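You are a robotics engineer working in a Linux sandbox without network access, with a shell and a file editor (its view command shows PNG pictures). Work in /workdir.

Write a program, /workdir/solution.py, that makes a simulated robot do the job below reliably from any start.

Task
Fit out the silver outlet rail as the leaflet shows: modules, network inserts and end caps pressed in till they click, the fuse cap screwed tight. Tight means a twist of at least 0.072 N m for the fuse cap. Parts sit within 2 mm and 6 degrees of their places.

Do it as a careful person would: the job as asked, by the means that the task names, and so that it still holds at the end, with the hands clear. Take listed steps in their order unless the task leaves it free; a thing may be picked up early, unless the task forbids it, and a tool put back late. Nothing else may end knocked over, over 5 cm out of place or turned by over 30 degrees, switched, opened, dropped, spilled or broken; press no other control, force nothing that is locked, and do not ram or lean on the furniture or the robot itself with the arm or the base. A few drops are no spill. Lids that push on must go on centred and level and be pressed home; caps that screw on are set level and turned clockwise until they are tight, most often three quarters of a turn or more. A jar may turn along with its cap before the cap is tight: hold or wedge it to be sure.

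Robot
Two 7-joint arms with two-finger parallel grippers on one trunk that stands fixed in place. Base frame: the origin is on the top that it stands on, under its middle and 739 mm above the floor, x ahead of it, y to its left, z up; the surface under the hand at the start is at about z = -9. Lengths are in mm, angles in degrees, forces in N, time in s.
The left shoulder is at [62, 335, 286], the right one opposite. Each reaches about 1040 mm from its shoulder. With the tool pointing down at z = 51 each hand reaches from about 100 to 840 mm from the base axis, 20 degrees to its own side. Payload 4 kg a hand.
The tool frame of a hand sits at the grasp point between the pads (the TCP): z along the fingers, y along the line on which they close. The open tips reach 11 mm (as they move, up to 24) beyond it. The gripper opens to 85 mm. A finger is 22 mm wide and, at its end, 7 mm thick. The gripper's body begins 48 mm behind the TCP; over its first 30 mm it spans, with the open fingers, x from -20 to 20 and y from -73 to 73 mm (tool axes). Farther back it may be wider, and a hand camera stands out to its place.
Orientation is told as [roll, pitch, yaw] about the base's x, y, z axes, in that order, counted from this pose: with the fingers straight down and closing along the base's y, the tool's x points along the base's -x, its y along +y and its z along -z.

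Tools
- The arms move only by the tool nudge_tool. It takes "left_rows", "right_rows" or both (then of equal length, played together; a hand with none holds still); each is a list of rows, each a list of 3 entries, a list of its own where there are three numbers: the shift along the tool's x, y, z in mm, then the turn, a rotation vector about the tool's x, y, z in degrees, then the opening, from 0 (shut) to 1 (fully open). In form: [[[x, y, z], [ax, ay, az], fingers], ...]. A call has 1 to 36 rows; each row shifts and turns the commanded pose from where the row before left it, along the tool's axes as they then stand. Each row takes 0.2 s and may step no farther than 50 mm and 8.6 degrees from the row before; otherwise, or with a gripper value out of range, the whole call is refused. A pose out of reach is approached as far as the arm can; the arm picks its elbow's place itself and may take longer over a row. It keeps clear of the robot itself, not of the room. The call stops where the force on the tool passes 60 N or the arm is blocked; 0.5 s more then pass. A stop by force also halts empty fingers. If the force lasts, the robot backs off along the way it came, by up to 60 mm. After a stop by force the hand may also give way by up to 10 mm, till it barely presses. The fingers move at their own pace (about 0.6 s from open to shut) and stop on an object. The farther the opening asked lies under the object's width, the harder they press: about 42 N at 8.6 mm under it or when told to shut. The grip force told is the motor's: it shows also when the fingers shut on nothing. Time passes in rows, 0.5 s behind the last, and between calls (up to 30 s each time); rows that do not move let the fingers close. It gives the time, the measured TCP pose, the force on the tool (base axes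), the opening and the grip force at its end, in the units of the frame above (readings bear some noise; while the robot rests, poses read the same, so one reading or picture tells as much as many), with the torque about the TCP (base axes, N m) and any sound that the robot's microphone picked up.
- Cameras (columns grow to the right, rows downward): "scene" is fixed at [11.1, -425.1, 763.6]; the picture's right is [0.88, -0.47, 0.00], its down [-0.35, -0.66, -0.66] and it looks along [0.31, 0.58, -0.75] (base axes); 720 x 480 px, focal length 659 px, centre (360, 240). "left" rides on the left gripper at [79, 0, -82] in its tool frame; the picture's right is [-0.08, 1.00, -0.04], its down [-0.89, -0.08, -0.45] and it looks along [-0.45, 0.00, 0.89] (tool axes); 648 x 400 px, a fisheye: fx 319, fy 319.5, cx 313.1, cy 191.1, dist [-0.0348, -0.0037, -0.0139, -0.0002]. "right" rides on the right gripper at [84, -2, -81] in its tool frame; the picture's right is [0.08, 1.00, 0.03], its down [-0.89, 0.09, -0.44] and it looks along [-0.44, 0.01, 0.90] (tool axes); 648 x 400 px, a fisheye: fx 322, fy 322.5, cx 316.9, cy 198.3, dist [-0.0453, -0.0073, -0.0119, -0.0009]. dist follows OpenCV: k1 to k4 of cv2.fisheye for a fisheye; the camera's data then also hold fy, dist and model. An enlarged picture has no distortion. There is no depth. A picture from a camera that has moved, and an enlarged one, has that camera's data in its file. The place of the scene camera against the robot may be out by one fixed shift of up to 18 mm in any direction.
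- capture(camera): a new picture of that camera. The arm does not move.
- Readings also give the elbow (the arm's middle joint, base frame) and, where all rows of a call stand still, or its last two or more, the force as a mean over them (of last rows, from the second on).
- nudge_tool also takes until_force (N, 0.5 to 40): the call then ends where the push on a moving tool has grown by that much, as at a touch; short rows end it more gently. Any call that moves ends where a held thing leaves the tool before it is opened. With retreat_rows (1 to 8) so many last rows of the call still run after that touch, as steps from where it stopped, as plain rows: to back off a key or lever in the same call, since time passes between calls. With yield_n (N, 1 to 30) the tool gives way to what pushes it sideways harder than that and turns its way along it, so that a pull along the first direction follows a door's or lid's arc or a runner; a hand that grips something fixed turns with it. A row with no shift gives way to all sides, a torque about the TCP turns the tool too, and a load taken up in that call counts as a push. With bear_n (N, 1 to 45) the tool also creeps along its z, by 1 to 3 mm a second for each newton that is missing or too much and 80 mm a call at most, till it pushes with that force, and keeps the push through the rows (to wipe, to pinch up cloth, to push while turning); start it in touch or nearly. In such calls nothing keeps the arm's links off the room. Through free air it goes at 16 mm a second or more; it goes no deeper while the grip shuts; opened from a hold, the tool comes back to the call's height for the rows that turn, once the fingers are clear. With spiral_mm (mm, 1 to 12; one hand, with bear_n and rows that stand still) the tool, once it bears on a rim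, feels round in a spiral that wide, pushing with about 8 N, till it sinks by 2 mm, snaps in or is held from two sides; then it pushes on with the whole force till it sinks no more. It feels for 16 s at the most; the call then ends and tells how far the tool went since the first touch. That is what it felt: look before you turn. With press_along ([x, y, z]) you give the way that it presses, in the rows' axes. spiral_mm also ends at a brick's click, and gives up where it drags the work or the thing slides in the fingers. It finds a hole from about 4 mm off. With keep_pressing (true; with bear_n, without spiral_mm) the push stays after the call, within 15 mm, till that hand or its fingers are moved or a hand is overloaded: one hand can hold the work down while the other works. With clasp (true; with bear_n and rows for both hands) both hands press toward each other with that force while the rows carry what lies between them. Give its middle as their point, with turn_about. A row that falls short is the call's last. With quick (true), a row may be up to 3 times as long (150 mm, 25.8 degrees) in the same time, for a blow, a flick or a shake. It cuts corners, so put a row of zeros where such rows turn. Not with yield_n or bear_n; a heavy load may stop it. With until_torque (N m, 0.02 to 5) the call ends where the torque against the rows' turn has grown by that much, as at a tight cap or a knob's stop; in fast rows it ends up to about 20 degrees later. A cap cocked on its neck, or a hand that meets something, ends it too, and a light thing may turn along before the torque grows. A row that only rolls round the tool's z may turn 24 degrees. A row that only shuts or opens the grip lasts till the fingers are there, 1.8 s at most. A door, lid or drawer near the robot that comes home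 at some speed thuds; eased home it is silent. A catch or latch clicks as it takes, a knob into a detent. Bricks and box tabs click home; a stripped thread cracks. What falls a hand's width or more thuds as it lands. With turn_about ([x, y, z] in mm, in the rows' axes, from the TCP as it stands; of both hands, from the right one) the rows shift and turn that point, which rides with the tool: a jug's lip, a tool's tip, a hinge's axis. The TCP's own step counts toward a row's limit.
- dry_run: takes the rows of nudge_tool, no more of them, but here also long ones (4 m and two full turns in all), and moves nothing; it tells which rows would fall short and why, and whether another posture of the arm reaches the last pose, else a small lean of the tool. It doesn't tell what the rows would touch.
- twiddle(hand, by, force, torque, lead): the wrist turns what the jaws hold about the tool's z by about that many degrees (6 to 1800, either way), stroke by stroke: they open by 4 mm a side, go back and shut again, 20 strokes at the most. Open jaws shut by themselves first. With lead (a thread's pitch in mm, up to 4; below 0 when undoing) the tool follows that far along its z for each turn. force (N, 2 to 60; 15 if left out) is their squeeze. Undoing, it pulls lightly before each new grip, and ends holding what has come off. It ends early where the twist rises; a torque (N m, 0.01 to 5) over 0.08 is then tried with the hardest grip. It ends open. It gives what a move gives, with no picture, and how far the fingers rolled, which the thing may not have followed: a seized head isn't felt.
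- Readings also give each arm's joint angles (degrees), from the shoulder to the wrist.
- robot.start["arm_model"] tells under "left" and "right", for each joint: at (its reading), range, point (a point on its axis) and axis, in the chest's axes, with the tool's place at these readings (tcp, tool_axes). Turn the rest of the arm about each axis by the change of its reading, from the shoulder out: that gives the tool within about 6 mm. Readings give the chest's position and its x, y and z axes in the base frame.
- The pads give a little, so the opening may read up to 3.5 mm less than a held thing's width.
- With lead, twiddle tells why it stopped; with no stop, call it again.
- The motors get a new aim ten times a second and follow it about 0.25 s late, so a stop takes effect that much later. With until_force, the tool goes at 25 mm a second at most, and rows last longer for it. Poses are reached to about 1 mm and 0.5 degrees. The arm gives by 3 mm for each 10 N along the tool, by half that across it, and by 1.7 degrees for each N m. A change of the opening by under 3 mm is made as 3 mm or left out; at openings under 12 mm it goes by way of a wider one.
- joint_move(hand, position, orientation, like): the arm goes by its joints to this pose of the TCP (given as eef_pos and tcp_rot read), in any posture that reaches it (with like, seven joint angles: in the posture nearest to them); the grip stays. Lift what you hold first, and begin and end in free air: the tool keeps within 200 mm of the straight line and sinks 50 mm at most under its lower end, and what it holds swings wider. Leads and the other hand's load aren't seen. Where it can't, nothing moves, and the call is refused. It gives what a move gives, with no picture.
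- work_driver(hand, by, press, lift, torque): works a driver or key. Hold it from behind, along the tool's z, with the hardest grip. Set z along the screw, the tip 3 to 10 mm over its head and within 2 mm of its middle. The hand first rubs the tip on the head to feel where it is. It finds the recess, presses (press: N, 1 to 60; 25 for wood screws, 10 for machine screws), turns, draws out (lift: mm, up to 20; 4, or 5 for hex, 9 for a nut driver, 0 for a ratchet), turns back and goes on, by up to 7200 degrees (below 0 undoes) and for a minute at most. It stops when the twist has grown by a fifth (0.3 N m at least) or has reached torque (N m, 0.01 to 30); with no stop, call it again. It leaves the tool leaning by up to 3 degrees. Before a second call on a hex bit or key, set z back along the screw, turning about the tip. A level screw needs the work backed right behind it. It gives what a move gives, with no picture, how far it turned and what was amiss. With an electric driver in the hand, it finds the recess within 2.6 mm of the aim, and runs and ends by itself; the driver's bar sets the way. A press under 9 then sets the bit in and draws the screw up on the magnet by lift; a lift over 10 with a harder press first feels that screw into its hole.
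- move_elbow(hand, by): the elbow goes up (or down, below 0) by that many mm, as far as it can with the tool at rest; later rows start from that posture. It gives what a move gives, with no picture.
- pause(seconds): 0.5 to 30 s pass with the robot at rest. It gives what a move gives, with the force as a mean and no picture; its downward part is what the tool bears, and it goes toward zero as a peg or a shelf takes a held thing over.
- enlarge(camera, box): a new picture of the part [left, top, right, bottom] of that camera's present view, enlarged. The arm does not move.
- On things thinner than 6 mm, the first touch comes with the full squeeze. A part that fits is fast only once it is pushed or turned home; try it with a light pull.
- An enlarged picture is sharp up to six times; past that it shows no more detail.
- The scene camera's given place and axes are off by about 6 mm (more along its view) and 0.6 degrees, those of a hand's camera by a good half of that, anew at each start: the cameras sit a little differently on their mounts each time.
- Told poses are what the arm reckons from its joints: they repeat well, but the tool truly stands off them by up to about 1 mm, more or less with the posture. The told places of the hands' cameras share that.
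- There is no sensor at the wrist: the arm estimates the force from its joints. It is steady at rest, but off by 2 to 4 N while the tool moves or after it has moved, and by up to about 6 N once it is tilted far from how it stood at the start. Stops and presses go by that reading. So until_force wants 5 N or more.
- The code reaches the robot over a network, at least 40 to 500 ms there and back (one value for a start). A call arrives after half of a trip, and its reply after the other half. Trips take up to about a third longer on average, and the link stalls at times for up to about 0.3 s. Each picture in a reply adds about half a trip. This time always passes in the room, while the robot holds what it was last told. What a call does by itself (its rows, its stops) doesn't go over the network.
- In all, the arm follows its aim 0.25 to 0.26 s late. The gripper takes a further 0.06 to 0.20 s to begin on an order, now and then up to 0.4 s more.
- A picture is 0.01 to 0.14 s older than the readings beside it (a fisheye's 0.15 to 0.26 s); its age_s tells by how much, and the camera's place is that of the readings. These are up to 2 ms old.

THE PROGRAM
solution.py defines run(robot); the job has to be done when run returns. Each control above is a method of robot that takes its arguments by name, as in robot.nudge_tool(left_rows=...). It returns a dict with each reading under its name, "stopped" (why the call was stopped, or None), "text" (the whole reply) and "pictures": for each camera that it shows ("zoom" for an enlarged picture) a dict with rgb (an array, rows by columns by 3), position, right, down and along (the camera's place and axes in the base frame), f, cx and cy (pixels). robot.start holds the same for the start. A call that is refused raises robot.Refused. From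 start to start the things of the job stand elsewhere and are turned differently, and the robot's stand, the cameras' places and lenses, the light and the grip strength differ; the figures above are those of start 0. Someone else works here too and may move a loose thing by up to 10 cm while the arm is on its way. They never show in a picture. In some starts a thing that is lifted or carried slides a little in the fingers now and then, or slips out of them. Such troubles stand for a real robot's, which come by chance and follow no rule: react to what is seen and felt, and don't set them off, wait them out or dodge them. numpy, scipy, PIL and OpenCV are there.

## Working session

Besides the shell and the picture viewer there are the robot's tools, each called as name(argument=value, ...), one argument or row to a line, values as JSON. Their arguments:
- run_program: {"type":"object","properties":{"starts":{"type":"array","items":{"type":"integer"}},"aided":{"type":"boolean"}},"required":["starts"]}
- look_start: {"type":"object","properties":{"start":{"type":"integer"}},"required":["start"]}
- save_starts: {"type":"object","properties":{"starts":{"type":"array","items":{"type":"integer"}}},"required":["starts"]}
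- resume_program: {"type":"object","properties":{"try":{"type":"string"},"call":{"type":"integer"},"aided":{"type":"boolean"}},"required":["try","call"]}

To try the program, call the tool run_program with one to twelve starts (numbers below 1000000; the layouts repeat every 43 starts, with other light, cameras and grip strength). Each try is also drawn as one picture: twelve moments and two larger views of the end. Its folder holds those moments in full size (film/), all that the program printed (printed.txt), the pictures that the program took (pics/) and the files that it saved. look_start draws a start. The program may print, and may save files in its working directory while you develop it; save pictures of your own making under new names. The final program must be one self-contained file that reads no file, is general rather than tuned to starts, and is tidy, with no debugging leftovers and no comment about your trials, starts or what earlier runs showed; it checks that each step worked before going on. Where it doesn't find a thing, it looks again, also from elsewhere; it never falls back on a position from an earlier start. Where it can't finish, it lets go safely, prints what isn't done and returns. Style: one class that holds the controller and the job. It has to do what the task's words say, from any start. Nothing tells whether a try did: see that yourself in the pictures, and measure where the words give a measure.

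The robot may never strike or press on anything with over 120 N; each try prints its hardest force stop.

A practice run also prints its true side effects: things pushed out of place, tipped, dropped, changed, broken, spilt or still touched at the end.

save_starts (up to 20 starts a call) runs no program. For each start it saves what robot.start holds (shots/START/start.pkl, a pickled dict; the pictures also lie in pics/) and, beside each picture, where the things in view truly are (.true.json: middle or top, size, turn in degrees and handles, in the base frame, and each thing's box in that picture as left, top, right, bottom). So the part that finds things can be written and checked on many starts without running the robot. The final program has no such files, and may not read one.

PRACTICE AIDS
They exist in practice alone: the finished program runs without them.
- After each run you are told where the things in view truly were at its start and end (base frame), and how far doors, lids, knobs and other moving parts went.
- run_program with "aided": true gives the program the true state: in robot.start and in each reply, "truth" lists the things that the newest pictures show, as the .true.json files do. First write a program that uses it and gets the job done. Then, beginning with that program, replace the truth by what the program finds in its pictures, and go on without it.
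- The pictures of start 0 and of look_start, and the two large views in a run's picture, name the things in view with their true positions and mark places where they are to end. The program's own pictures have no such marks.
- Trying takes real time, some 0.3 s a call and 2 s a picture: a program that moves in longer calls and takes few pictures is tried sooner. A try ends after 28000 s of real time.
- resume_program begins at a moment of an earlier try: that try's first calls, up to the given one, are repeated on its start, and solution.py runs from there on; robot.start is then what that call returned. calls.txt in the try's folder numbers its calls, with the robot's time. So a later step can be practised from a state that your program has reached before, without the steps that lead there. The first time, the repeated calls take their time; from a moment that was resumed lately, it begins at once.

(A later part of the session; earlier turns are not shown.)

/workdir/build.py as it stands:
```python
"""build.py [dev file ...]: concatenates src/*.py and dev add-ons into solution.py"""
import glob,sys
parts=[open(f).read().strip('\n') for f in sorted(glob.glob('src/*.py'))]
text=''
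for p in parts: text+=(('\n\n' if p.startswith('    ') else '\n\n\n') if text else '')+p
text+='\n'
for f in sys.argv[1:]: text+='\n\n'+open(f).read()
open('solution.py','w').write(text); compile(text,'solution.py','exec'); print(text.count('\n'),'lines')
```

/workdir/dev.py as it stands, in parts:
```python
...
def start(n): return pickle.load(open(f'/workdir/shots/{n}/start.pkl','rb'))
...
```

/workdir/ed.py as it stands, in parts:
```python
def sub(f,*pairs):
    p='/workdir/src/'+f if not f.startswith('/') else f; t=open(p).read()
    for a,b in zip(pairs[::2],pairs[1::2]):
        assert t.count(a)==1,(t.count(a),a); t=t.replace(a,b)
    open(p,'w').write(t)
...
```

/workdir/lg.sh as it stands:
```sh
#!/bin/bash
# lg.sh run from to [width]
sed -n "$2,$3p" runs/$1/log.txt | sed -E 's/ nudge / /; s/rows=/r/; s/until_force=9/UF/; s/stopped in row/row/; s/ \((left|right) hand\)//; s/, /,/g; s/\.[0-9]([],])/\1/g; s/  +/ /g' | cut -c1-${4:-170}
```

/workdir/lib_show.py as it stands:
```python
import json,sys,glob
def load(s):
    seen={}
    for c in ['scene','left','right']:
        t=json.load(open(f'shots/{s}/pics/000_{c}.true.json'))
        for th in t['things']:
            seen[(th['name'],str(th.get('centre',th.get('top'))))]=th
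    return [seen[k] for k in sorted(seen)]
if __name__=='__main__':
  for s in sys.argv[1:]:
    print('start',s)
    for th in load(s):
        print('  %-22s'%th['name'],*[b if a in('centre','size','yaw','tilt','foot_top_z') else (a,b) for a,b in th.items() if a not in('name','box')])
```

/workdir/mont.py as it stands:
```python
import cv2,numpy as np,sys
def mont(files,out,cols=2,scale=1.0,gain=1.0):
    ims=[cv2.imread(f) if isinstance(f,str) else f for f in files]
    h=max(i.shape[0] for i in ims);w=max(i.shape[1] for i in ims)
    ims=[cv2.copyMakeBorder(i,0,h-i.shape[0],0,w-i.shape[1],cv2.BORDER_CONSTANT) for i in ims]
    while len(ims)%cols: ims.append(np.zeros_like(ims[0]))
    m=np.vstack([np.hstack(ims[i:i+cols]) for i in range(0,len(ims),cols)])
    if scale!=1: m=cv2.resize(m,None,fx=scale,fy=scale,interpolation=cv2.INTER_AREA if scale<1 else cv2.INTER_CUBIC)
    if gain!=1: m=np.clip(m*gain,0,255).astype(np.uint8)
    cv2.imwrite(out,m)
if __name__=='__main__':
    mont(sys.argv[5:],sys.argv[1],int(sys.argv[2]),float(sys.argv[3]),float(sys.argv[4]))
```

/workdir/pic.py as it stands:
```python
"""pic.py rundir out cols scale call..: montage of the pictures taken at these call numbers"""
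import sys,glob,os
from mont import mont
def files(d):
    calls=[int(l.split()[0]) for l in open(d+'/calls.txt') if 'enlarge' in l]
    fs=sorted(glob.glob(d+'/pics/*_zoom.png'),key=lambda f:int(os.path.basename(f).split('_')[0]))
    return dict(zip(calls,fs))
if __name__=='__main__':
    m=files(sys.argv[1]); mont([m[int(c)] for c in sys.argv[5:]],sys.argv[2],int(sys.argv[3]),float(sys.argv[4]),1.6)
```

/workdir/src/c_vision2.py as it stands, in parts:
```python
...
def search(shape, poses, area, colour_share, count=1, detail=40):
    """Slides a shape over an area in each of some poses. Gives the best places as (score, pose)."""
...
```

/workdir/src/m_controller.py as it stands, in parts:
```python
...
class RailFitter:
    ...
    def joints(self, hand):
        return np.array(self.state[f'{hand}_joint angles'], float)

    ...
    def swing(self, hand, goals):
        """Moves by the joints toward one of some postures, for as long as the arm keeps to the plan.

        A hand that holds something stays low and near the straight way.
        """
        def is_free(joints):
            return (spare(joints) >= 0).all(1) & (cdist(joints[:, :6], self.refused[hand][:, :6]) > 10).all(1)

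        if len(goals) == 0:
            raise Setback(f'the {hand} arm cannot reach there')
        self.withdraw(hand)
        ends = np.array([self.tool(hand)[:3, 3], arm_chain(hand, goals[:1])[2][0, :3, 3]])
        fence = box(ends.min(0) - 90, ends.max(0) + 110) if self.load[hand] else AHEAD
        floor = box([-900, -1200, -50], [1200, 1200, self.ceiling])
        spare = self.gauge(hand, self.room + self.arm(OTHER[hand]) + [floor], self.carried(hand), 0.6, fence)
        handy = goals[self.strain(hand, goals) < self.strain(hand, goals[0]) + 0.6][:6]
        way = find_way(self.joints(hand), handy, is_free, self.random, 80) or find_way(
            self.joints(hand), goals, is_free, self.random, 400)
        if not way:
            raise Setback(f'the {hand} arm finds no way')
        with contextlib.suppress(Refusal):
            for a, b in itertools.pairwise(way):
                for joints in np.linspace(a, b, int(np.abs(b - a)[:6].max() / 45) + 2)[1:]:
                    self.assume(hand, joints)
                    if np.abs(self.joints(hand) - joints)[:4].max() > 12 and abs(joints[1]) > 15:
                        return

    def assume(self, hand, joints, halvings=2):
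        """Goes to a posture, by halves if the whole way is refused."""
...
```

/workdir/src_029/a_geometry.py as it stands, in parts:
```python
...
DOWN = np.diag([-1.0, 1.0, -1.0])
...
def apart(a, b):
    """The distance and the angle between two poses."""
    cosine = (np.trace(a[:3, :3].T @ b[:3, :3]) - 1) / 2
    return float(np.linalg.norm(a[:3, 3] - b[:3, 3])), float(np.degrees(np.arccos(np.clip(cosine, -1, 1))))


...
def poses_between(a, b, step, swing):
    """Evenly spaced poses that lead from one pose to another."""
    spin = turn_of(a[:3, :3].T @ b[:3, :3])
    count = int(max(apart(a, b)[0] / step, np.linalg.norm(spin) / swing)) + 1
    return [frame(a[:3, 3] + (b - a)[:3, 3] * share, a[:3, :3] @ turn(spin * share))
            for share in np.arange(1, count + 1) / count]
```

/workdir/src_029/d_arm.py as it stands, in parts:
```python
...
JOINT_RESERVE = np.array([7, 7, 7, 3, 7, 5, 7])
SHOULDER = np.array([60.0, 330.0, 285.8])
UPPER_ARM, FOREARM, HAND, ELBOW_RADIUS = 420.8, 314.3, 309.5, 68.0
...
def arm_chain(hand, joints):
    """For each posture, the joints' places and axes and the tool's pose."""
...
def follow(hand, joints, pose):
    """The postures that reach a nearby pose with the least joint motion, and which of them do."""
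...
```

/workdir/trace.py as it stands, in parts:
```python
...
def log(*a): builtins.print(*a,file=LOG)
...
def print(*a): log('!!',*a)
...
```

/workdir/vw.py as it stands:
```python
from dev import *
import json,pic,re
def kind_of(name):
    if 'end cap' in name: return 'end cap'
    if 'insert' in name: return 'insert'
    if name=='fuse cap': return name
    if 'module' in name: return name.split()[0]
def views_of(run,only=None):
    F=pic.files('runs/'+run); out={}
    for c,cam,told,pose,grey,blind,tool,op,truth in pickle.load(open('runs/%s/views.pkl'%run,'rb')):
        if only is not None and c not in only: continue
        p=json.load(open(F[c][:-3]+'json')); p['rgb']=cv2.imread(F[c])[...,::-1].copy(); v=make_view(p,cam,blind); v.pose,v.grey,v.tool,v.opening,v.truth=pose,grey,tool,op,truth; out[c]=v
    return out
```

```bash
cd /workdir && cat > chk.py <<'E'
import sys,glob,re,collections
for d in sorted(glob.glob('runs/%s_*'%sys.argv[1])):
    t=open(d+'/log.txt').read(); L=t.split('\n')
    heard=collections.Counter(re.findall(r"heard: ([^']*)",t))
    print(d[5:],dict(heard),'twiddles',t.count(' twidd '),'rose',t.count('rose to the torque'),'plans',t.count('  plan '),'rock',len(re.findall('rows=32 bear',t)),'elbow',t.count(' move_ '),'leant',t.count('leant'),'refused',t.count('was refused'),'fuse steps',len(re.findall('== @\d+ fuse',t)))
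    for i,l in enumerate(L):
        if l.startswith(('!!','CRASH','HOOK')) and 'fitted out' not in l: print('    ',i+1,l[:140])
E
python chk.py 036 2>/dev/null
```

```text
036_start215 {'snap': 12} twiddles 16 rose 2 plans 17 rock 2 elbow 15 leant 0 refused 0 fuse steps 2
036_start216 {'snap': 12} twiddles 15 rose 2 plans 21 rock 0 elbow 13 leant 0 refused 0 fuse steps 4
     35 !! black: it is not where it was
     232 !! fuse cap: it is not where it was
036_start217 {'snap': 12} twiddles 11 rose 2 plans 18 rock 0 elbow 7 leant 0 refused 0 fuse steps 2
036_start218 {'snap': 12} twiddles 15 rose 2 plans 22 rock 0 elbow 11 leant 0 refused 0 fuse steps 5
     57 !! black: it is not where it was
     310 !! fuse cap: the left arm touched something
036_start219 {'snap': 12} twiddles 15 rose 2 plans 25 rock 0 elbow 14 leant 0 refused 0 fuse steps 2
     58 !! black: the place to set it down is taken
     105 !! grey: it is not where it was
     133 !! grey: it is not where it was
     179 !! grey: it does not stand in its seat
     192 !! grey: it is not where it was
     305 !! red: it is not where it was
     554 !! insert: the fingers did not close on it
036_start220 {'snap': 12} twiddles 12 rose 2 plans 16 rock 3 elbow 10 leant 0 refused 1 fuse steps 2
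036_start221 {'snap': 12} twiddles 15 rose 2 plans 17 rock 0 elbow 14 leant 0 refused 0 fuse steps 2
     110 !! grey: it is not where it was
```

View /workdir/runs/036_start219/film.png

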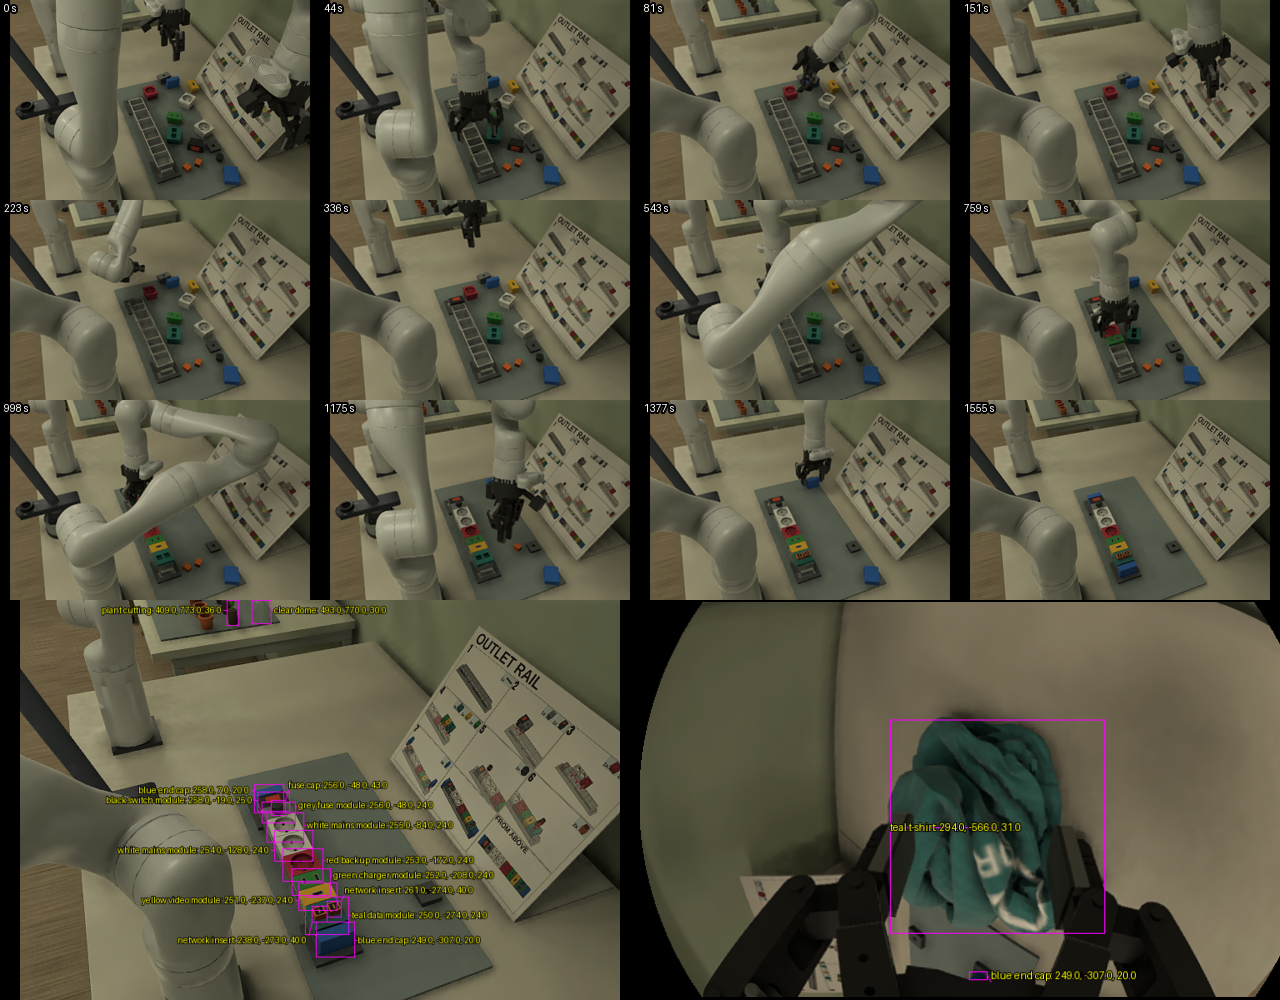

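```bash
cd /workdir && python - <<'E'
import pic,pickle,numpy as np,cv2
for r in ('036_start217',):
    F=pic.files('runs/'+r); V=pickle.load(open('runs/%s/views.pkl'%r,'rb'))
    import re; n=int(re.search(r'@(\d+) spot',open('runs/%s/log.txt'%r).read())[1])
    im=cv2.imread(F[n]); a=cv2.imread('runs/%s/film/'%r+sorted(__import__('os').listdir('runs/%s/film'%r))[-1])
    from mont import mont
    mont([im],'/tmp/a.png',1,1.3,1.3)
E
ls v | head -50; ./lg.sh 036_start218 288 330 190
```

```text
a.png
a1.png
a15.png
a2.png
all.py
cal43.pkl
cal44.pkl
cal45.pkl
cal47.pkl
cal48.pkl
cal49.pkl
cal55.pkl
cal58.pkl
cal67.pkl
cal81.pkl
cal85.pkl
col.pkl
o0.txt
o1.txt
objs.pkl
p1.txt
p2.txt
parts43.pkl
parts44.pkl
parts45.pkl
parts47.pkl
parts48.pkl
parts49.pkl
parts55.pkl
parts58.pkl
parts67.pkl
parts81.pkl
parts85.pkl
t0.txt
t1.txt
#218 530s set_fingers<let_go l r1 [378,105,25] [-13,54,41] F [1,2,0] op 29.7 
#219 531s move<withdraw l r5 [372,109,88] [-13,54,41] F [0,0,-2] op 29.7 
== @253 fuse cap 531s
 plan 6s fuse cap left detour w 23 cost 6.4 lean 31>60 tilt 90>0
#220 538s set_fingers<pick l r1 [372,110,87] [-13,54,41] F [-0,0,-1] op 38.5 
#221 542s move<travel l r15 [358,87,94] [-8,-29,56] F [-0,1,0] op 38.5 
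 @256 resight fuse cap 0.60/0.87/48 0.26/0.18/-68 moved 0.8 0.1 tilt 90 
#222 543s move<pick l r2 [358,86,68] [-8,-29,56] F [-0,0,1] op 38.5 
#223 545s feel<pick l r8 UF [364,83,29] [-8,-29,56] F [0,0,1] op 38.5 
#224 547s set_fingers<pick l r1 [364,83,29] [-8,-29,56] F [0,0,1] op 23.1 
#225 548s move<pick l r3 [358,86,70] [-8,-30,57] F [-0,1,1] op 23.1 
#226 549s move<withdraw l r3 [355,88,101] [-8,-30,57] F [1,1,1] op 23.1 
#227 551s assume<swing joint l [470,223,154] [-11,-45,85] F [-1,1,-0] op 23.1 q [ 19 46 -38 101 62 88 13] dq 2 
#229 559s command<command move_ l by=-40 [423,190,96] [-6,0,171] F [-0,1,0] op 23.1 
#229 REFUSED joint_move left the left arm touched something [ 53. 61. -6. 80. 32. 95. -163.] [-11. 43. -57. 112. 52. 57. -65.]
#230 562s move<travel l r9 [409,191,98] [25,-27,-170] F [0,0,0] op 23.1 
 @266 grip fuse cap 0.54/0.85/32 0.53/0.84/31 0.23/0.39/-45 17 best 0.54 d [ 1. -0.5 0] [-0. -0.1 -0. ] 
#231 563s move<set_down l r1 [408,190,64] [25,-27,-170] F [0,-0,0] op 23.1 
#232 566s feel<set_down l r9 UF [414,177,28] [25,-27,-169] F [0,2,3] op 23.1 
#233 567s set_fingers<let_go l r1 [415,176,27] [25,-27,-169] F [1,2,3] op 29.7 
#234 569s move<withdraw l r5 [404,201,92] [25,-27,-169] F [1,0,0] op 29.7 
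#235 570s move<withdraw l r1 [403,203,97] [25,-27,-169] F [0,0,-0] op 29.7 
!! fuse cap: the left arm touched something
== @271 fuse cap 570s
#236 572s assume<swing joint l [516,506,171] [4,1,-130] F [0,1,1] op 29.7 q [-53 40 -50 92 31 60 -53] dq 2 
#237 576s assume<swing joint l [526,638,220] [-7,35,-124] F [-0,-0,1] op 29.0 q [-33 26 -19 103 59 43 -82] dq 3 
#238 578s assume<swing joint l [536,672,326] [1,57,-121] F [-0,1,1] op 29.7 q [ -17 15 4 114 92 29 -116] dq 1 
#239 580s assume<swing joint l [617,307,325] [39,36,-105] F [-0,0,0] op 29.7 q [ 9 13 -11 112 73 33 -136] dq 1 
#240 583s assume<swing joint l [443,-25,324] [42,6,-117] F [-1,2,1] op 29.7 q [ 36 10 -24 109 52 38 -155] dq 0 
#241 586s assume<swing joint l [334,92,88] [-0,52,-137] F [-1,1,1] op 29.7 q [ 73 47 -5 113 52 66 -163] dq 2 
#242 587s move<travel l r2 [333,91,88] [-0,52,-137] F [-0,1,1] op 29.7 
#243 592s assume<swing joint l [322,206,98] [-43,12,-143] F [-0,0,-0] op 29.7 q [ 52 46 15 101 9 74 -85] dq 0 
#244 597s assume<swing joint l [442,175,121] [-0,-27,-157] F [0,-0,0] op 29.7 q [ 30 45 32 89 -33 81 -9] dq 3 
#245 598s move<travel l r2 [442,175,122] [-0,-27,-157] F [1,0,0] op 29.7 
 @283 resight fuse cap 0.63/0.91/113 0.23/0.23/-138 moved 0.5 1.4 tilt 90 
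 plan 9s fuse cap left detour w 23 cost 2.8 lean 8>8 tilt 90>90
#246 608s set_fingers<pick l r1 [442,175,121] [-0,-27,-157] F [0,0,-0] op 38.5 
#247 617s assume<swing joint l [416,160,91] [7,0,24] F [0,0,0] op 38.5 q [ 53 36 36 109 -20 49 149] dq 5 
#248 618s move<travel l r2 [416,160,92] [7,-0,23] F [1,0,0] op 38.5 
 @287 resight fuse cap 0.60/0.91/59 0.13/0.35/-68 moved 0.9 0.6 tilt 90 
#249 620s move<pick l r2 [416,160,67] [7,0,24] F [1,1,-0] op 38.5 
#250 622s feel<pick l r8 UF [414,165,28] [7,0,24] F [0,0,0] op 38.5 
#251 623s set_fingers<pick l r1 [414,165,28] [7,0,24] F [0,0,1] op 23.1 
```

View /tmp/a.png

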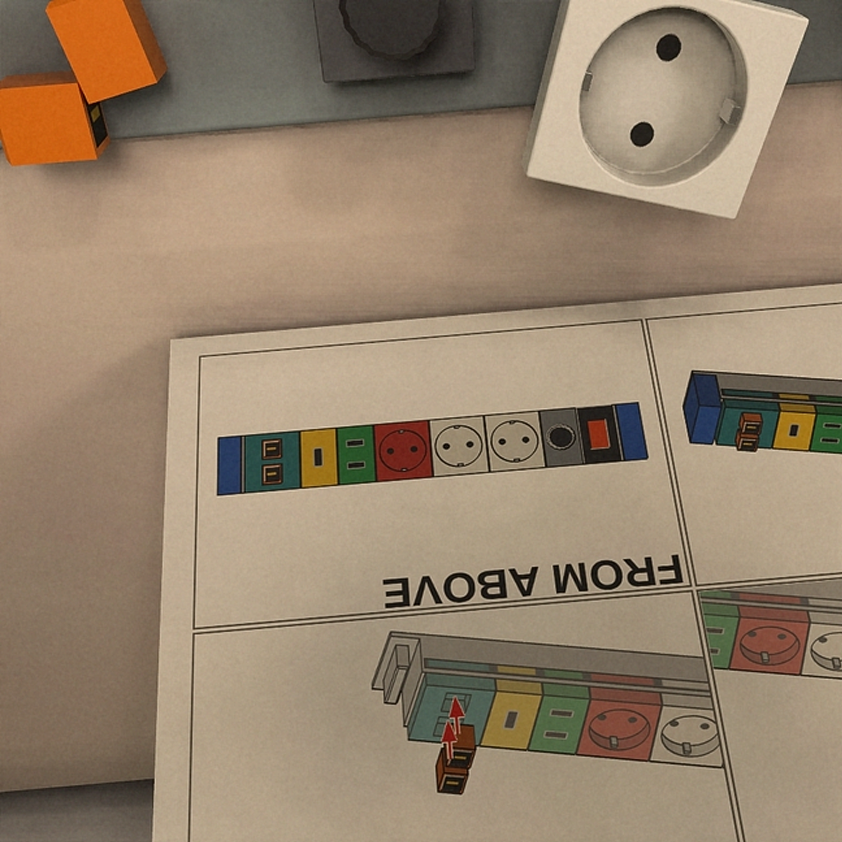

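```bash
cd /workdir && sed -n 262,266p runs/036_start218/calls.txt | cut -c1-400; cat > t_dq.py <<'E'
import re,glob,numpy as np,sys
np.set_printoptions(linewidth=200)
R=[]
for d in sorted(sum((glob.glob('runs/%s_*'%a) for a in sys.argv[1:]),[])):
    prev=None
    for l in open(d+'/log.txt'):
        m=re.search(r'#(\d+) (\d+)s assume.* joint (\w) .* q \[(.*?)\] dq (\d+)',l)
        if m:
            q=np.array(m[4].split(),int)
            if prev and prev[0]==m[3]: R.append((abs(q-prev[1])[6],abs(q-prev[1])[:6].max(),int(m[2])-prev[2],int(m[5])))
            if int(m[5])>12: print(d[5:],m[1],prev and prev[0]==m[3] and prev[1],q,m[5],l[l.find(' dq')+7:][:60].strip())
            prev=(m[3],q,int(m[2]))
        else: prev=None
R=np.array(R)
for lo in range(0,300,40):
    a=R[(R[:,0]>=lo)&(R[:,0]<lo+40)]
    if len(a): print(lo,len(a),'t',np.median(a[:,2]),'dq',np.percentile(a[:,3],[50,90,100]))
E
python t_dq.py 029 036
```

```text
262 551.3 s joint_move
263 557.4 s joint_move
264 559.1 s move_elbow
265 561.6 s nudge_tool
266 561.7 s enlarge
029_start104 287 None [ -7  58 -66 120   3   3  61] 14 
036_start218 281 [-35  10 -36 123  12  62   8] [ -8  -1 -32 119  26  54  12] 13 
0 736 t 2.0 dq [ 2.  4. 13.]
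40 184 t 3.0 dq [2. 4. 6.]
80 58 t 6.0 dq [1. 4. 7.]
120 38 t 8.0 dq [2. 5. 7.]
160 3 t 10.0 dq [3. 3. 3.]
200 6 t 12.0 dq [2. 3. 3.]
240 6 t 14.0 dq [2.5 5.5 6. ]
280 2 t 15.5 dq [3.  3.8 4. ]
```

```bash
cd /workdir && cat > t_cap.py <<'E'
def run(robot):
    print([l for l in robot.start['text'].split('\n') if not l.startswith(('right','chest'))])
E
python build.py t_cap.py; ./lg.sh 036_start219 36 60 150
```

```text
2045 lines
 @48 spot 22s black [ 370 -254 10] t85; grey [407 87 11] t0; white [432 -68 11] t0; white [ 421 -209 12] t0; red NONE; green [ 353 -128 11] t0; yellow
== @48 black 120s
 plan 4s black left detour w 50 cost 2.2 lean 5>4 tilt 85>84
#36 151s set_fingers<pick l r1 [493,-268,227] [0,-14,-21] F [0,0,-0] op 65.1 
#37 165s assume<swing joint l [354,-273,80] [-0,5,-128] F [0,-0,0] op 65.1 q [ 65 65 -4 40 8 78 -120] dq 2 
#38 166s move<travel l r2 [355,-272,80] [0,5,-128] F [0,-1,-0] op 65.1 
 @52 resight black 0.68/0.99/184 0.40/0.99/65 moved 0.4 0.7 tilt 84 
#39 168s move<pick l r2 [358,-268,62] [0,4,-128] F [-0,-1,0] op 65.1 
#40 170s feel<pick l r9 UF [358,-267,21] [0,4,-128] F [-1,-1,2] op 65.1 
#41 171s set_fingers<pick l r1 [358,-267,21] [-0,4,-128] F [-1,-0,2] op 50.3 
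#42 173s move<pick l r3 [357,-267,61] [0,4,-128] F [-0,-1,-0] op 50.3 
#43 176s move<travel l r11 [350,-35,86] [0,4,-119] F [0,-2,-0] op 50.3 
 @58 grip black 0.69/0.94/183 0.69/0.94/185 0.47/0.79/58 3 best 0.69 d [-0.4 0.3 1. ] [-0.2 -0.1 0] 
#44 177s move<set_down l r1 [350,-36,61] [0,4,-119] F [0,-1,0] op 50.3 
#45 178s feel<set_down l r9 UF [350,-36,53] [0,4,-119] F [0,-2,-0] op 50.3 ['row 5: touch']
#46 181s move<travel l r10 [295,156,90] [-0,4,-119] F [0,-1,-1] op 50.3 
#47 182s move<travel l r1 [297,154,87] [-0,4,-119] F [0,-1,-0] op 50.3 
 @63 grip black 0.80/0.90/218 0.80/0.90/219 0.43/0.84/49 3 best 0.80 d [-0.1 -0.3 -0. ] [-0.1 0. 0] 
#48 183s move<set_down l r1 [297,155,56] [-0,4,-119] F [1,-2,0] op 50.3 
#49 186s feel<set_down l r9 UF [297,155,15] [-0,4,-119] F [0,-0,2] op 50.3 ['row 9: touch']
#50 188s set_fingers<let_go l r1 [297,155,15] [-0,4,-119] F [0,-0,1] op 55.9 
#51 189s move<withdraw l r5 [297,155,83] [-0,4,-119] F [0,-1,-2] op 55.9 
!! black: the place to set it down is taken
== @67 black 189s
#52 191s assume<swing joint l [246,199,102] [-7,9,-93] F [0,-1,-0] op 55.9 q [ 59 20 26 133 -7 40 -116] dq 0 
```

resume_program(
  try="036_start218",
  call=263,
)

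```text
start 218: the program ran to its end; ended at 558 s after 0 calls; force stops 0; side effects: pw fuse cap is still touched; picture: runs/037_start218/film.png
truly, at the start (base frame, mm): black switch module middle [344.0, -34.0, 11.0], turned -107.0 degrees; grey fuse module middle [459.0, 331.0, 13.0], turned 74.0 degrees; white mains module middle [398.0, 30.0, 14.0], turned 172.0 degrees; white mains module middle [324.0, 46.0, 14.0], turned -103.0 degrees; red backup module middle [347.0, 277.0, 14.0], turned -104.0 degrees; green charger module middle [391.0, 342.0, 14.0], turned -87.0 degrees; yellow video module middle [402.0, 144.0, 14.0], turned -21.0 degrees; teal data module middle [466.0, 106.0, 7.0], turned 175.0 degrees; fuse cap middle [480.0, -27.0, 4.0], turned 37.0 degrees; network insert middle [346.0, -92.0, 4.0], turned -149.0 degrees; blue end cap middle [419.0, 287.0, 18.0], turned 94.0 degrees; network insert middle [250.0, -169.0, 4.0], turned -84.0 degrees; blue end cap middle [398.0, -151.0, 6.0], turned -5.0 degrees; outlet rail leaflet middle [604.0, 76.0, 123.0], turned -95.0 degrees; outlet kit board middle [313.0, 96.0, 0.0], turned -94.0 degrees; outlet rail middle [237.0, 102.0, 14.0], turned -94.0 degrees
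truly, at the end (base frame, mm): black switch module middle [246.0, 237.0, 27.0], turned -94.0 degrees; grey fuse module middle [244.0, 207.0, 26.0], turned 86.0 degrees; white mains module middle [239.0, 124.0, 27.0], turned 86.0 degrees; white mains module middle [242.0, 169.0, 26.0], turned -94.0 degrees; red backup module middle [235.0, 78.0, 26.0], turned -94.0 degrees; green charger module middle [233.0, 41.0, 26.0], turned -94.0 degrees; yellow video module middle [231.0, 10.0, 26.0], turned -94.0 degrees; teal data module middle [228.0, -27.0, 26.0], turned 86.0 degrees; fuse cap middle [426.0, 192.0, 73.0], turned -63.0 degrees; network insert middle [346.0, -92.0, 4.0], turned -150.0 degrees; blue end cap middle [419.0, 287.0, 18.0], turned 94.0 degrees; network insert middle [250.0, -169.0, 4.0], turned -85.0 degrees; blue end cap middle [398.0, -151.0, 6.0], turned -6.0 degrees; teal t-shirt middle [264.0, -317.0, 32.0], its own corners (two of the hem, then the upper outer ends) [[397.0, -370.0, -8.0], [263.0, -336.0, -8.0], [355.0, -246.0, -7.0], [328.0, -401.0, -8.0]], the middle of its top edge [126.0, -299.0, 0.0], 13% lying open; outlet kit board middle [313.0, 96.0, 0.0], turned -94.0 degrees; outlet rail leaflet middle [604.0, 76.0, 123.0], turned -95.0 degrees
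['time: 557.4', 'left_eef_pos: [423.6, 190.8, 96.5]', 'left_tcp_rot: [-6.5, 0.9, 171.2]', 'left_contact_force: [0.7, 0.6, 0.5]', 'left_torque: [-0.2, 0.06, -0.05]', 'left_opening: 23.1', 'left_grip_force: 51.7', 'left_joint angles: [-0.7, 35.1, -38.2, 112.9, 38.5, 47.2, -52.6]', 'left_elbow: [299.0, 339.9, 632.1]', 'the left upper arm leant on something, up to 95 N', 'hardest press of base, trunk or arm so far: 95 N', 'stops so far: 1', 'stopped (left hand): the arm was blocked (upper arm on something outside); the commanded pose is now the measured one']
```

```bash
cd /workdir && python - <<'E'
from dev import *
a=np.array([19,46,-38,101,62,88,13.]); b=np.array([53,61,-6,80,32,95,-163.]); c=np.array([-0.7, 35.1, -38.2, 112.9, 38.5, 47.2, -52.6])
P,H,T=arm_chain('left',np.linspace(a,b,9))
rp=lambda t:Rotation.from_matrix(t[:3,:3]@DOWN).as_euler('xyz',degrees=True).round()
for p,t,s in zip(P,T,[T[0]]+poses_between(T[0],T[-1],1e9,apart(T[0],T[-1])[1]/7.5)): print(t[:3,3].round(),rp(t),'elbow',p[3].round(),'slerp',s[:3,3].round(),rp(s))
print(apart(T[0],T[-1]))
q=a[None]
for s in poses_between(T[0],T[-1],60,13):
    q,ok=follow('left',q,s); print(q.round(),s[:3,3].round(),rp(s),arm_chain('left',q)[0][0,3].round())
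E
sed -n 261,264p runs/036_start218/calls.txt; grep -h "was refused" runs/029*/log.txt runs/036*/log.txt | cut -c1-330
```

```text
[475. 227. 156.] [-12. -46.  86.] elbow [346. 239. 581.] slerp [475. 227. 156.] [-12. -46.  86.]
[463. 217. 145.] [-29. -40. 116.] elbow [347. 214. 571.] slerp [463. 214. 147.] [ 13. -43.  55.]
[451. 207. 135.] [-42. -29. 140.] elbow [346. 188. 560.] slerp [450. 201. 139.] [ 30. -32.  31.]
[438. 195. 126.] [-50. -15. 159.] elbow [342. 162. 549.] slerp [437. 189. 131.] [ 41. -16.  13.]
[425. 183. 118.] [-53.   1. 175.] elbow [336. 137. 538.] slerp [425. 176. 123.] [45.  1. -1.]
[412. 170. 110.] [ -53.   19. -170.] elbow [327. 111. 527.] slerp [412. 163. 114.] [ 46.  18. -15.]
[400. 156. 103.] [ -47.   36. -153.] elbow [316.  87. 515.] slerp [399. 151. 106.] [ 41.  36. -30.]
[387. 141.  97.] [ -31.   51. -129.] elbow [302.  63. 503.] slerp [386. 138.  98.] [ 28.  51. -53.]
[374. 125.  90.] [  1.  59. -90.] elbow [286.  40. 490.] slerp [374. 125.  90.] [  1.  59. -90.]
(158.00797210594487, 178.8720732805382)
[[ 18.  47. -41. 100.  61.  89.  25.]] [468. 219. 151.] [  3. -45.  68.] [353. 243. 575.]
[[ 17.  49. -43.  99.  60.  91.  37.]] [461. 212. 146.] [ 16. -41.  51.] [361. 246. 567.]
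[[ 16.  50. -46.  97.  59.  93.  49.]] [454. 205. 141.] [ 26. -35.  37.] [371. 247. 557.]
[[ 16.  53. -48.  95.  58.  95.  61.]] [446. 198. 137.] [ 34. -28.  25.] [381. 246. 545.]
[[ 16.  55. -50.  93.  58.  98.  72.]] [439. 190. 132.] [ 39. -19.  15.] [391. 242. 530.]
[[ 17.  58. -52.  91.  58. 101.  83.]] [432. 183. 127.] [43. -9.  7.] [401. 237. 514.]
[[ 17.  61. -54.  89.  57. 104.  94.]] [425. 176. 123.] [45.  1. -1.] [410. 229. 497.]
[[ 18.  64. -55.  87.  58. 108. 105.]] [417. 169. 118.] [46. 11. -9.] [418. 219. 478.]
[[ 20.  66. -57.  85.  58. 111. 116.]] [410. 161. 113.] [ 45.  21. -17.] [424. 209. 459.]
[[ 21.  69. -58.  83.  58. 114. 126.]] [403. 154. 109.] [ 43.  31. -26.] [428. 197. 439.]
[[ 23.  72. -59.  82.  59. 117. 137.]] [395. 147. 104.] [ 38.  40. -36.] [431. 184. 420.]
[[ 24.  75. -61.  80.  60. 120. 147.]] [388. 140.  99.] [ 31.  49. -49.] [432. 171. 401.]
[[ 26.  78. -62.  79.  61. 123. 157.]] [381. 132.  94.] [ 18.  56. -67.] [432. 158. 382.]
[[ 28.  80. -64.  79.  63. 125. 167.]] [374. 125.  90.] [  1.  59. -90.] [430. 146. 365.]
261 549.1 s nudge_tool
262 551.3 s joint_move
263 557.4 s joint_move
264 559.1 s move_elbow
#56 REFUSED joint_move left joint_move was refused: it found no way there; nothing moved [ 23.  60. -65. 100.  30. 109. 120.] [ 10.  49. -90. 132.  53.  78.  32.]
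#55 REFUSED joint_move left joint_move was refused: it found no way there; nothing moved [ 46.  65. -39.  86.  33. 105. 165.] [ 49.  41. -42.  96.  55.  88.  34.]
```

```bash
cd /workdir && grep -H "was refused" runs/0[23]*/log.txt | sed 's/joint_move was refused: it found no way there; nothing moved//; s/REFUSED joint_move//; s/runs.//; s/.log.txt//; s/  */ /g' | cut -c1-150 | tail -22; python - <<'E'
import re,glob,numpy as np
Q=[]
for f in glob.glob('runs/0[23]*/log.txt'):
    for l in open(f):
        m=re.search(r' joint (\w) .* q \[(.*?)\] dq (\d+)',l)
        if m: Q.append(np.array(m[2].split(),float))
Q=np.array(Q); print(len(Q))
for j in range(7): print(j+1,np.sort(abs(Q[:,j]))[-14:])
E
```

```text
027_start2:#191 left [ 28. 53. -32. 131. -116. 37. -168.] [ 49. 30. -39. 109. -79. 29. -104.]
027_start2:!! insert: 
027_start2:#311 left [ 8. 42. -62. 106. 62. 23. -39.] [ 14. 41. -39. 96. 92. -17. -37.]
027_start49:#248 right [ 6. -94. -45. 137. -20. 69. -45.] [ -0. -83. -6. 138. 7. 66. -30.]
027_start49:#249 right [ 3. -88. -26. 138. -6. 67. -37.] [ -0. -83. -6. 138. 7. 66. -30.]
027_start49:#250 right [ 1. -86. -16. 138. 1. 66. -34.] [ -0. -83. -6. 138. 7. 66. -30.]
027_start49:#254 right [130. 53. -19. 137. 46. 64. 162.] [120. 33. -18. 137. 23. 54. 158.]
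027_start49:#256 right [130. 53. -19. 137. 46. 64. 162.] [123. 43. -20. 137. 35. 60. 158.]
027_start49:#257 right [127. 48. -19. 137. 40. 62. 160.] [123. 43. -20. 137. 35. 60. 158.]
027_start49:!! insert: 
027_start49:#372 left [ 86. 4. -42. 103. -54. 78. 31.] [ 75. -17. -21. 98. -65. 71. 40.]
027_start49:#375 left [107. 22. -30. 94. -10. 69. -30.] [ 86. 3. -41. 103. -55. 78. 31.]
027_start49:#376 left [ 97. 12. -36. 99. -32. 73. 1.] [ 86. 3. -41. 103. -55. 78. 31.]
027_start49:#377 left [ 91. 8. -38. 101. -44. 76. 16.] [ 86. 3. -41. 103. -55. 78. 31.]
027_start49:!! end cap: 
027_start49:#378 left [107. 19. -21. 93. -11. 66. -46.] [ 86. 3. -41. 103. -55. 78. 31.]
027_start49:#379 left [ 97. 11. -31. 98. -33. 72. -7.] [ 86. 3. -41. 103. -55. 78. 31.]
027_start49:#380 left [ 91. 7. -36. 101. -44. 75. 12.] [ 86. 3. -41. 103. -55. 78. 31.]
027_start49:!! end cap: 
027_start55:#369 right [-10. 59. -49. 123. 58. 97. 129.] [-12. 41. -55. 97. 37. 76. -11.]
029_start107:#56 left [ 23. 60. -65. 100. 30. 109. 120.] [ 10. 49. -90. 132. 53. 78. 32.]
036_start220:#55 left [ 46. 65. -39. 86. 33. 105. 165.] [ 49. 41. -42. 96. 55. 88. 34.]
2512
1 [156. 156. 156. 156. 156. 156. 156. 158. 159. 159. 161. 162. 166. 167.]
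2 [ 83.  84.  84.  84.  86.  86.  88.  88.  90.  93.  99. 103. 105. 105.]
3 [139. 140. 140. 142. 143. 144. 145. 145. 145. 147. 148. 150. 151. 154.]
4 [141. 141. 141. 141. 141. 141. 141. 142. 142. 142. 142. 142. 142. 142.]
5 [140. 141. 141. 142. 144. 145. 149. 150. 150. 150. 152. 155. 158. 162.]
6 [109. 109. 110. 110. 110. 110. 111. 111. 111. 111. 111. 112. 112. 114.]
7 [166. 166. 166. 166. 166. 166. 166. 166. 167. 167. 167. 167. 168. 168.]
```

```bash
cd /workdir && cat > t_cap.py <<'E'
def run(robot):
    np.set_printoptions(precision=0,suppress=True,linewidth=200)
    b=RailFitter.__new__(RailFitter); b.robot=robot; b.state=robot.start; h='left'; b.asked={'right':85,'left':0}; b.load={'left':[],'right':[]}; b.clicked=False; b.leaning=[]
    a=b.joints(h); e=np.array([53,61,-6,80,32,95,-163.])
    def go(q):
        t=b.state['time']
        try: b.assume(h,q,0); print(q,b.joints(h),'%.1f'%(b.state['time']-t),b.state['left_eef_pos'])
        except Setback as x: print(q,x)
    for q in np.linspace(a,e,7)[1:]: go(q)
    go((a+e)/2); go(a); go((a+e)/2); go(e); go(a)
E
python build.py t_cap.py
```

```text
2053 lines
```

resume_program(
  try="036_start218",
  call=262,
)

```text
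start 218: the program ran to its end; ended at 593 s after 12 calls; force stops 0; side effects: pw fuse cap is still touched; picture: runs/038_start218/film.png
truly, at the start (base frame, mm): black switch module middle [344.0, -34.0, 11.0], turned -107.0 degrees; grey fuse module middle [459.0, 331.0, 13.0], turned 74.0 degrees; white mains module middle [398.0, 30.0, 14.0], turned 172.0 degrees; white mains module middle [324.0, 46.0, 14.0], turned -103.0 degrees; red backup module middle [347.0, 277.0, 14.0], turned -104.0 degrees; green charger module middle [391.0, 342.0, 14.0], turned -87.0 degrees; yellow video module middle [402.0, 144.0, 14.0], turned -21.0 degrees; teal data module middle [466.0, 106.0, 7.0], turned 175.0 degrees; fuse cap middle [480.0, -27.0, 4.0], turned 37.0 degrees; network insert middle [346.0, -92.0, 4.0], turned -149.0 degrees; blue end cap middle [419.0, 287.0, 18.0], turned 94.0 degrees; network insert middle [250.0, -169.0, 4.0], turned -84.0 degrees; blue end cap middle [398.0, -151.0, 6.0], turned -5.0 degrees; outlet rail leaflet middle [604.0, 76.0, 123.0], turned -95.0 degrees; outlet kit board middle [313.0, 96.0, 0.0], turned -94.0 degrees; outlet rail middle [237.0, 102.0, 14.0], turned -94.0 degrees
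truly, at the end (base frame, mm): black switch module middle [246.0, 237.0, 27.0], turned -94.0 degrees; grey fuse module middle [244.0, 207.0, 26.0], turned 86.0 degrees; white mains module middle [239.0, 124.0, 27.0], turned 86.0 degrees; white mains module middle [242.0, 169.0, 26.0], turned -94.0 degrees; red backup module middle [235.0, 78.0, 26.0], turned -94.0 degrees; green charger module middle [233.0, 41.0, 26.0], turned -94.0 degrees; yellow video module middle [231.0, 10.0, 26.0], turned -94.0 degrees; teal data module middle [228.0, -27.0, 26.0], turned 86.0 degrees; fuse cap middle [425.0, 176.0, 95.0], turned -35.0 degrees; network insert middle [346.0, -92.0, 4.0], turned -150.0 degrees; blue end cap middle [419.0, 287.0, 18.0], turned 94.0 degrees; network insert middle [250.0, -169.0, 4.0], turned -85.0 degrees; blue end cap middle [398.0, -151.0, 6.0], turned -6.0 degrees; teal t-shirt middle [264.0, -317.0, 32.0], its own corners (two of the hem, then the upper outer ends) [[397.0, -370.0, -8.0], [263.0, -336.0, -8.0], [355.0, -246.0, -7.0], [328.0, -401.0, -8.0]], the middle of its top edge [126.0, -299.0, 0.0], 13% lying open; outlet kit board middle [313.0, 96.0, 0.0], turned -94.0 degrees; outlet rail leaflet middle [604.0, 76.0, 123.0], turned -95.0 degrees
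[ 25.  48. -33.  98.  57.  89. -17.] [ 26.  48. -31.  98.  56.  88. -16.] 2.3 [454.8, 211.6, 140.1]
[ 31.  51. -27.  94.  52.  90. -46.] [ 32.  50. -24.  94.  50.  89. -44.] 2.3 [439.2, 197.4, 128.1]
[ 36.  54. -22.  91.  47.  92. -75.] [ 38.  53. -19.  90.  45.  90. -74.] 2.2 [422.0, 181.6, 117.2]
[  42.   56.  -17.   87.   42.   93. -104.] [  42.   56.  -17.   87.   42.   93. -105.] 2.4 [406.2, 164.1, 107.7]
[  47.   58.  -11.   84.   37.   94. -134.] [  48.   58.  -10.   84.   36.   93. -133.] 2.3 [390.3, 145.4, 98.7]
[  53.   61.   -6.   80.   32.   95. -163.] [  55.   61.   -2.   80.   30.   94. -161.] 2.2 [373.7, 124.5, 89.8]
[ 36.  54. -22.  91.  47.  92. -75.] [ 36.  54. -23.  90.  47.  92. -76.] 5.2 [422.9, 181.9, 117.1]
[ 19.  46. -38. 101.  62.  88.  13.] [ 20.  46. -37. 101.  61.  87.  13.] 5.3 [471.0, 224.2, 154.3]
[ 36.  54. -22.  91.  47.  92. -75.] [ 38.  53. -19.  90.  45.  90. -74.] 5.3 [422.5, 181.5, 117.3]
[  53.   61.   -6.   80.   32.   95. -163.] [  55.   61.   -3.   80.   30.   94. -161.] 5.2 [373.6, 125.2, 89.5]
[ 19.  46. -38. 101.  62.  88.  13.] the left arm touched something
```

```bash
cd /workdir && python - <<'E'
from ed import *
sub('m_controller.py',"int(np.abs(b - a)[:6].max() / 45) + 2","int(np.abs((b - a) / JOINT_STRIDE).max()) + 2")
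sub('d_arm.py',"SHOULDER = ","JOINT_STRIDE = np.array([35, 35, 35, 35, 35, 35, 45])\nSHOULDER = ")
E
grep -n -v "^#" runs/036_start219/log.txt | sed -n 1,75p | cut -c1-150 | sed -E 's/  +/ /g'
```

```text
36: @48 spot 22s black [ 370 -254 10] t85; grey [407 87 11] t0; white [432 -68 11] t0; white [ 421 -209 12] t0; red NONE; green [ 353 -128 1
37:== @48 black 120s
38: plan 4s black left detour w 50 cost 2.2 lean 5>4 tilt 85>84
42: @52 resight black 0.68/0.99/184 0.40/0.99/65 moved 0.4 0.7 tilt 84 
48: @58 grip black 0.69/0.94/183 0.69/0.94/185 0.47/0.79/58 3 best 0.69 d [-0.4 0.3 1. ] [-0.2 -0.1 0.3] 
53: @63 grip black 0.80/0.90/218 0.80/0.90/219 0.43/0.84/49 3 best 0.80 d [-0.1 -0.3 -0. ] [-0.1 0. 0.1] 
58:!! black: the place to set it down is taken
59:== @67 black 189s
68: @77 resight black 0.89/0.90/574 0.46/0.74/89 moved 0.8 0.2 tilt 84 
69: plan 2s black left seat w 50 cost 5.9 lean 54>30 tilt 84>0
72: @80 resight black 0.87/0.89/273 0.32/0.69/-35 moved 0.3 0.0 tilt 84 
78: @86 grip black 0.75/0.25/43 0.76/0.25/49 0.34/0.25/-132 3 best 0.76 d [ 0.8 -0.1 0.1] [-0.1 0.1 0.1] 
79: @86 rail 0.71/0.08/-52 0.71/0.08/-53 d [-0.7 -0.8 -0. ] yaw -91.84 
80: home [256.8 -7.4 50.3] mouth 71.9
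86:== @91 black 235s
89: home [256.4 -16.4 62.5]
99:== @102 grey 250s
100: plan 0s grey left seat press w 50 cost 2.1 lean 0>0 tilt 0>0
104: @106 resight grey 0.74/0.00/-62 0.26/0.00/-262 moved 0.9 0.3 tilt 0 
105:!! grey: it is not where it was
106:== @106 grey 255s
113: @114 resight green 0.81/0.93/200 0.28/0.76/-33 moved 1.3 0.4 tilt 0 
114: @114 resight yellow 0.83/0.72/341 0.30/0.60/-177 moved 0.7 0.9 tilt 0 
115: @114 resight end cap 0.88/0.94/281 0.61/0.94/1 moved 0.6 0.8 tilt 0 
116: @114 spot 2s grey NONE; red NONE;
117: @114 spot 14s grey [409 92 10] t19?; red NONE;
125: @123 resight grey 0.30/0.89/41 0.27/0.84/-52 moved 2.2 0.5 tilt 19 
126: plan 1s grey left seat press w 50 cost 3.2 lean 19>0 tilt 19>0
132: @129 resight grey 0.30/0.95/36 0.23/0.88/-45 moved 0.3 3.0 tilt 19 
133:!! grey: it is not where it was
134:== @129 grey 323s
137: @133 resight white 0.86/0.95/392 0.26/0.73/-116 0.47/0.93/111 0.26/0.69/-124 moved 1.0 0.4 tilt 0 
138: @133 resight green 0.83/0.93/248 0.39/0.78/24 moved 1.5 0.5 tilt 0 
139: @133 resight yellow 0.82/0.81/367 0.28/0.69/-135 moved 0.8 0.9 tilt 0 
140: @133 resight end cap 0.85/0.97/314 0.62/0.97/29 moved 0.6 0.9 tilt 0 
141: @133 spot 2s grey [407 88 11] t0; red NONE;
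142: plan 4s grey right seat w 50 cost 3.8 lean 10>10 tilt 0>0
153: @144 resight grey 0.71/0.88/154 0.23/0.82/-57 moved 0.7 0.4 tilt 0 
159: @150 grip grey 0.62/0.38/-8 0.62/0.38/-8 0.25/0.43/-152 17 best 0.63 d [ 5.5 -0.1 1.7] [ 0.1 40.6 -0. ] 
160: @150 rail 0.76/0.60/254 0.76/0.60/255 d [ 0.1 0.8 -0. ] yaw -91.93 
162: @152 grip grey 0.19/0.64/-88 0.20/0.65/-83 0.16/0.69/-108 17 best 0.76 d [-5.7 -0.1 -2.3] [ -0.1 -40.3 -0. ] 
163: @152 rail 0.82/0.63/251 0.82/0.63/251 d [ 0.9 -0.3 -0. ] yaw -91.89 
165: @154 grip grey 0.59/0.39/-14 0.60/0.39/-14 0.23/0.42/-162 17 best 0.60 d [5.9 0. 2.1] [-0. 41.4 0. ] 
166: @154 rail 0.76/0.57/234 0.76/0.57/234 d [-0.4 0.2 -0. ] yaw -91.96 
167: home [257. -35.1 49.8] mouth 71.5
174:== @160 grey 390s
177: home [256.4 -46.1 62.5]
179:!! grey: it does not stand in its seat
180:== @163 grey 395s
183: @167 resight white 0.85/0.99/330 0.29/0.82/-16 0.41/0.98/81 0.32/0.85/13 moved 0.9 0.4 tilt 0 
184: @167 resight green 0.78/0.94/385 0.31/0.83/-36 moved 0.5 0.3 tilt 0 
185: @167 spot 3s grey NONE; red NONE;
186: @167 spot 14s grey [255 -49 41] t40; red NONE;
187: plan 2s grey right seat w 50 cost 3.6 lean 30>10 tilt 40>0
191: @171 resight grey 0.78/0.28/23 0.29/0.29/-172 moved 0.7 0.4 tilt 40 
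192:!! grey: it is not where it was
193:== @171 grey 430s
198: @177 resight green 0.78/0.94/221 0.21/0.72/-101 moved 0.1 0.3 tilt 0 
199: @177 spot 3s grey NONE; red NONE;
200: @177 spot 15s grey [255 -48 41] t40; red NONE;
201: plan 2s grey right seat w 50 cost 4.5 lean 20>20 tilt 40>0
205: @181 resight grey 0.80/0.96/218 0.26/0.89/-13 moved 0.1 0.1 tilt 40 
211: @187 grip grey 0.82/0.89/212 0.83/0.89/216 0.36/0.83/21 3 best 0.83 d [0.2 0.2 0.5] [ 0.1 0.6 -0.1] 
212: @187 rail 0.81/0.53/104 0.81/0.53/105 d [-0.6 -0.9 -0. ] yaw -91.61 
213: home [255. -52.8 49.6] mouth 71.2
222:== @195 grey 511s
225: home [255. -45.5 62.5]
232:== @203 white 524s
233: plan 1s white right seat press w 50 cost 2.2 lean 0>0 tilt 0>0
237: @207 resight white 0.85/0.99/271 0.37/0.71/-9 0.33/0.94/21 0.27/0.70/-73 moved 0.6 0.4 tilt 0 
243: @213 grip white 0.65/0.81/131 0.66/0.81/135 0.19/0.59/-174 3 best 0.66 d [-0.4 -0.3 0.3] [0. 0.1 0.1] 
244: @213 rail 0.82/0.77/277 0.82/0.77/275 d [ 0.3 0.2 -0. ] yaw -91.74 
245: home [254.6 -81.5 53.6] mouth 75.2
256:== @223 white 559s
257: plan 0s white right seat press w 50 cost 2.0 lean 0>0 tilt 0>0
```

```bash
cd /workdir && python - <<'E'
from vw import *
V=views_of('036_start219',[77,80,86,106,114,123,150,152,171])
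for c,v in V.items(): print(c,v.camera,v.grey)
mont([v.rgb[...,::-1] for v in V.values()],'/tmp/a.png',3,0.55)
E
```

```text
77 left [92.15 91.09 75.95]
80 left [92.15 91.09 75.95]
86 left [67.23 66.72 39.73]
106 left [67.23 66.72 39.73]
114 left [81.74 79.52 66.31]
123 left [81.74 79.52 66.31]
150 right [80.44 83.97 69.55]
152 right [80.44 83.97 69.55]
171 right [74.27 72.31 57.98]
```

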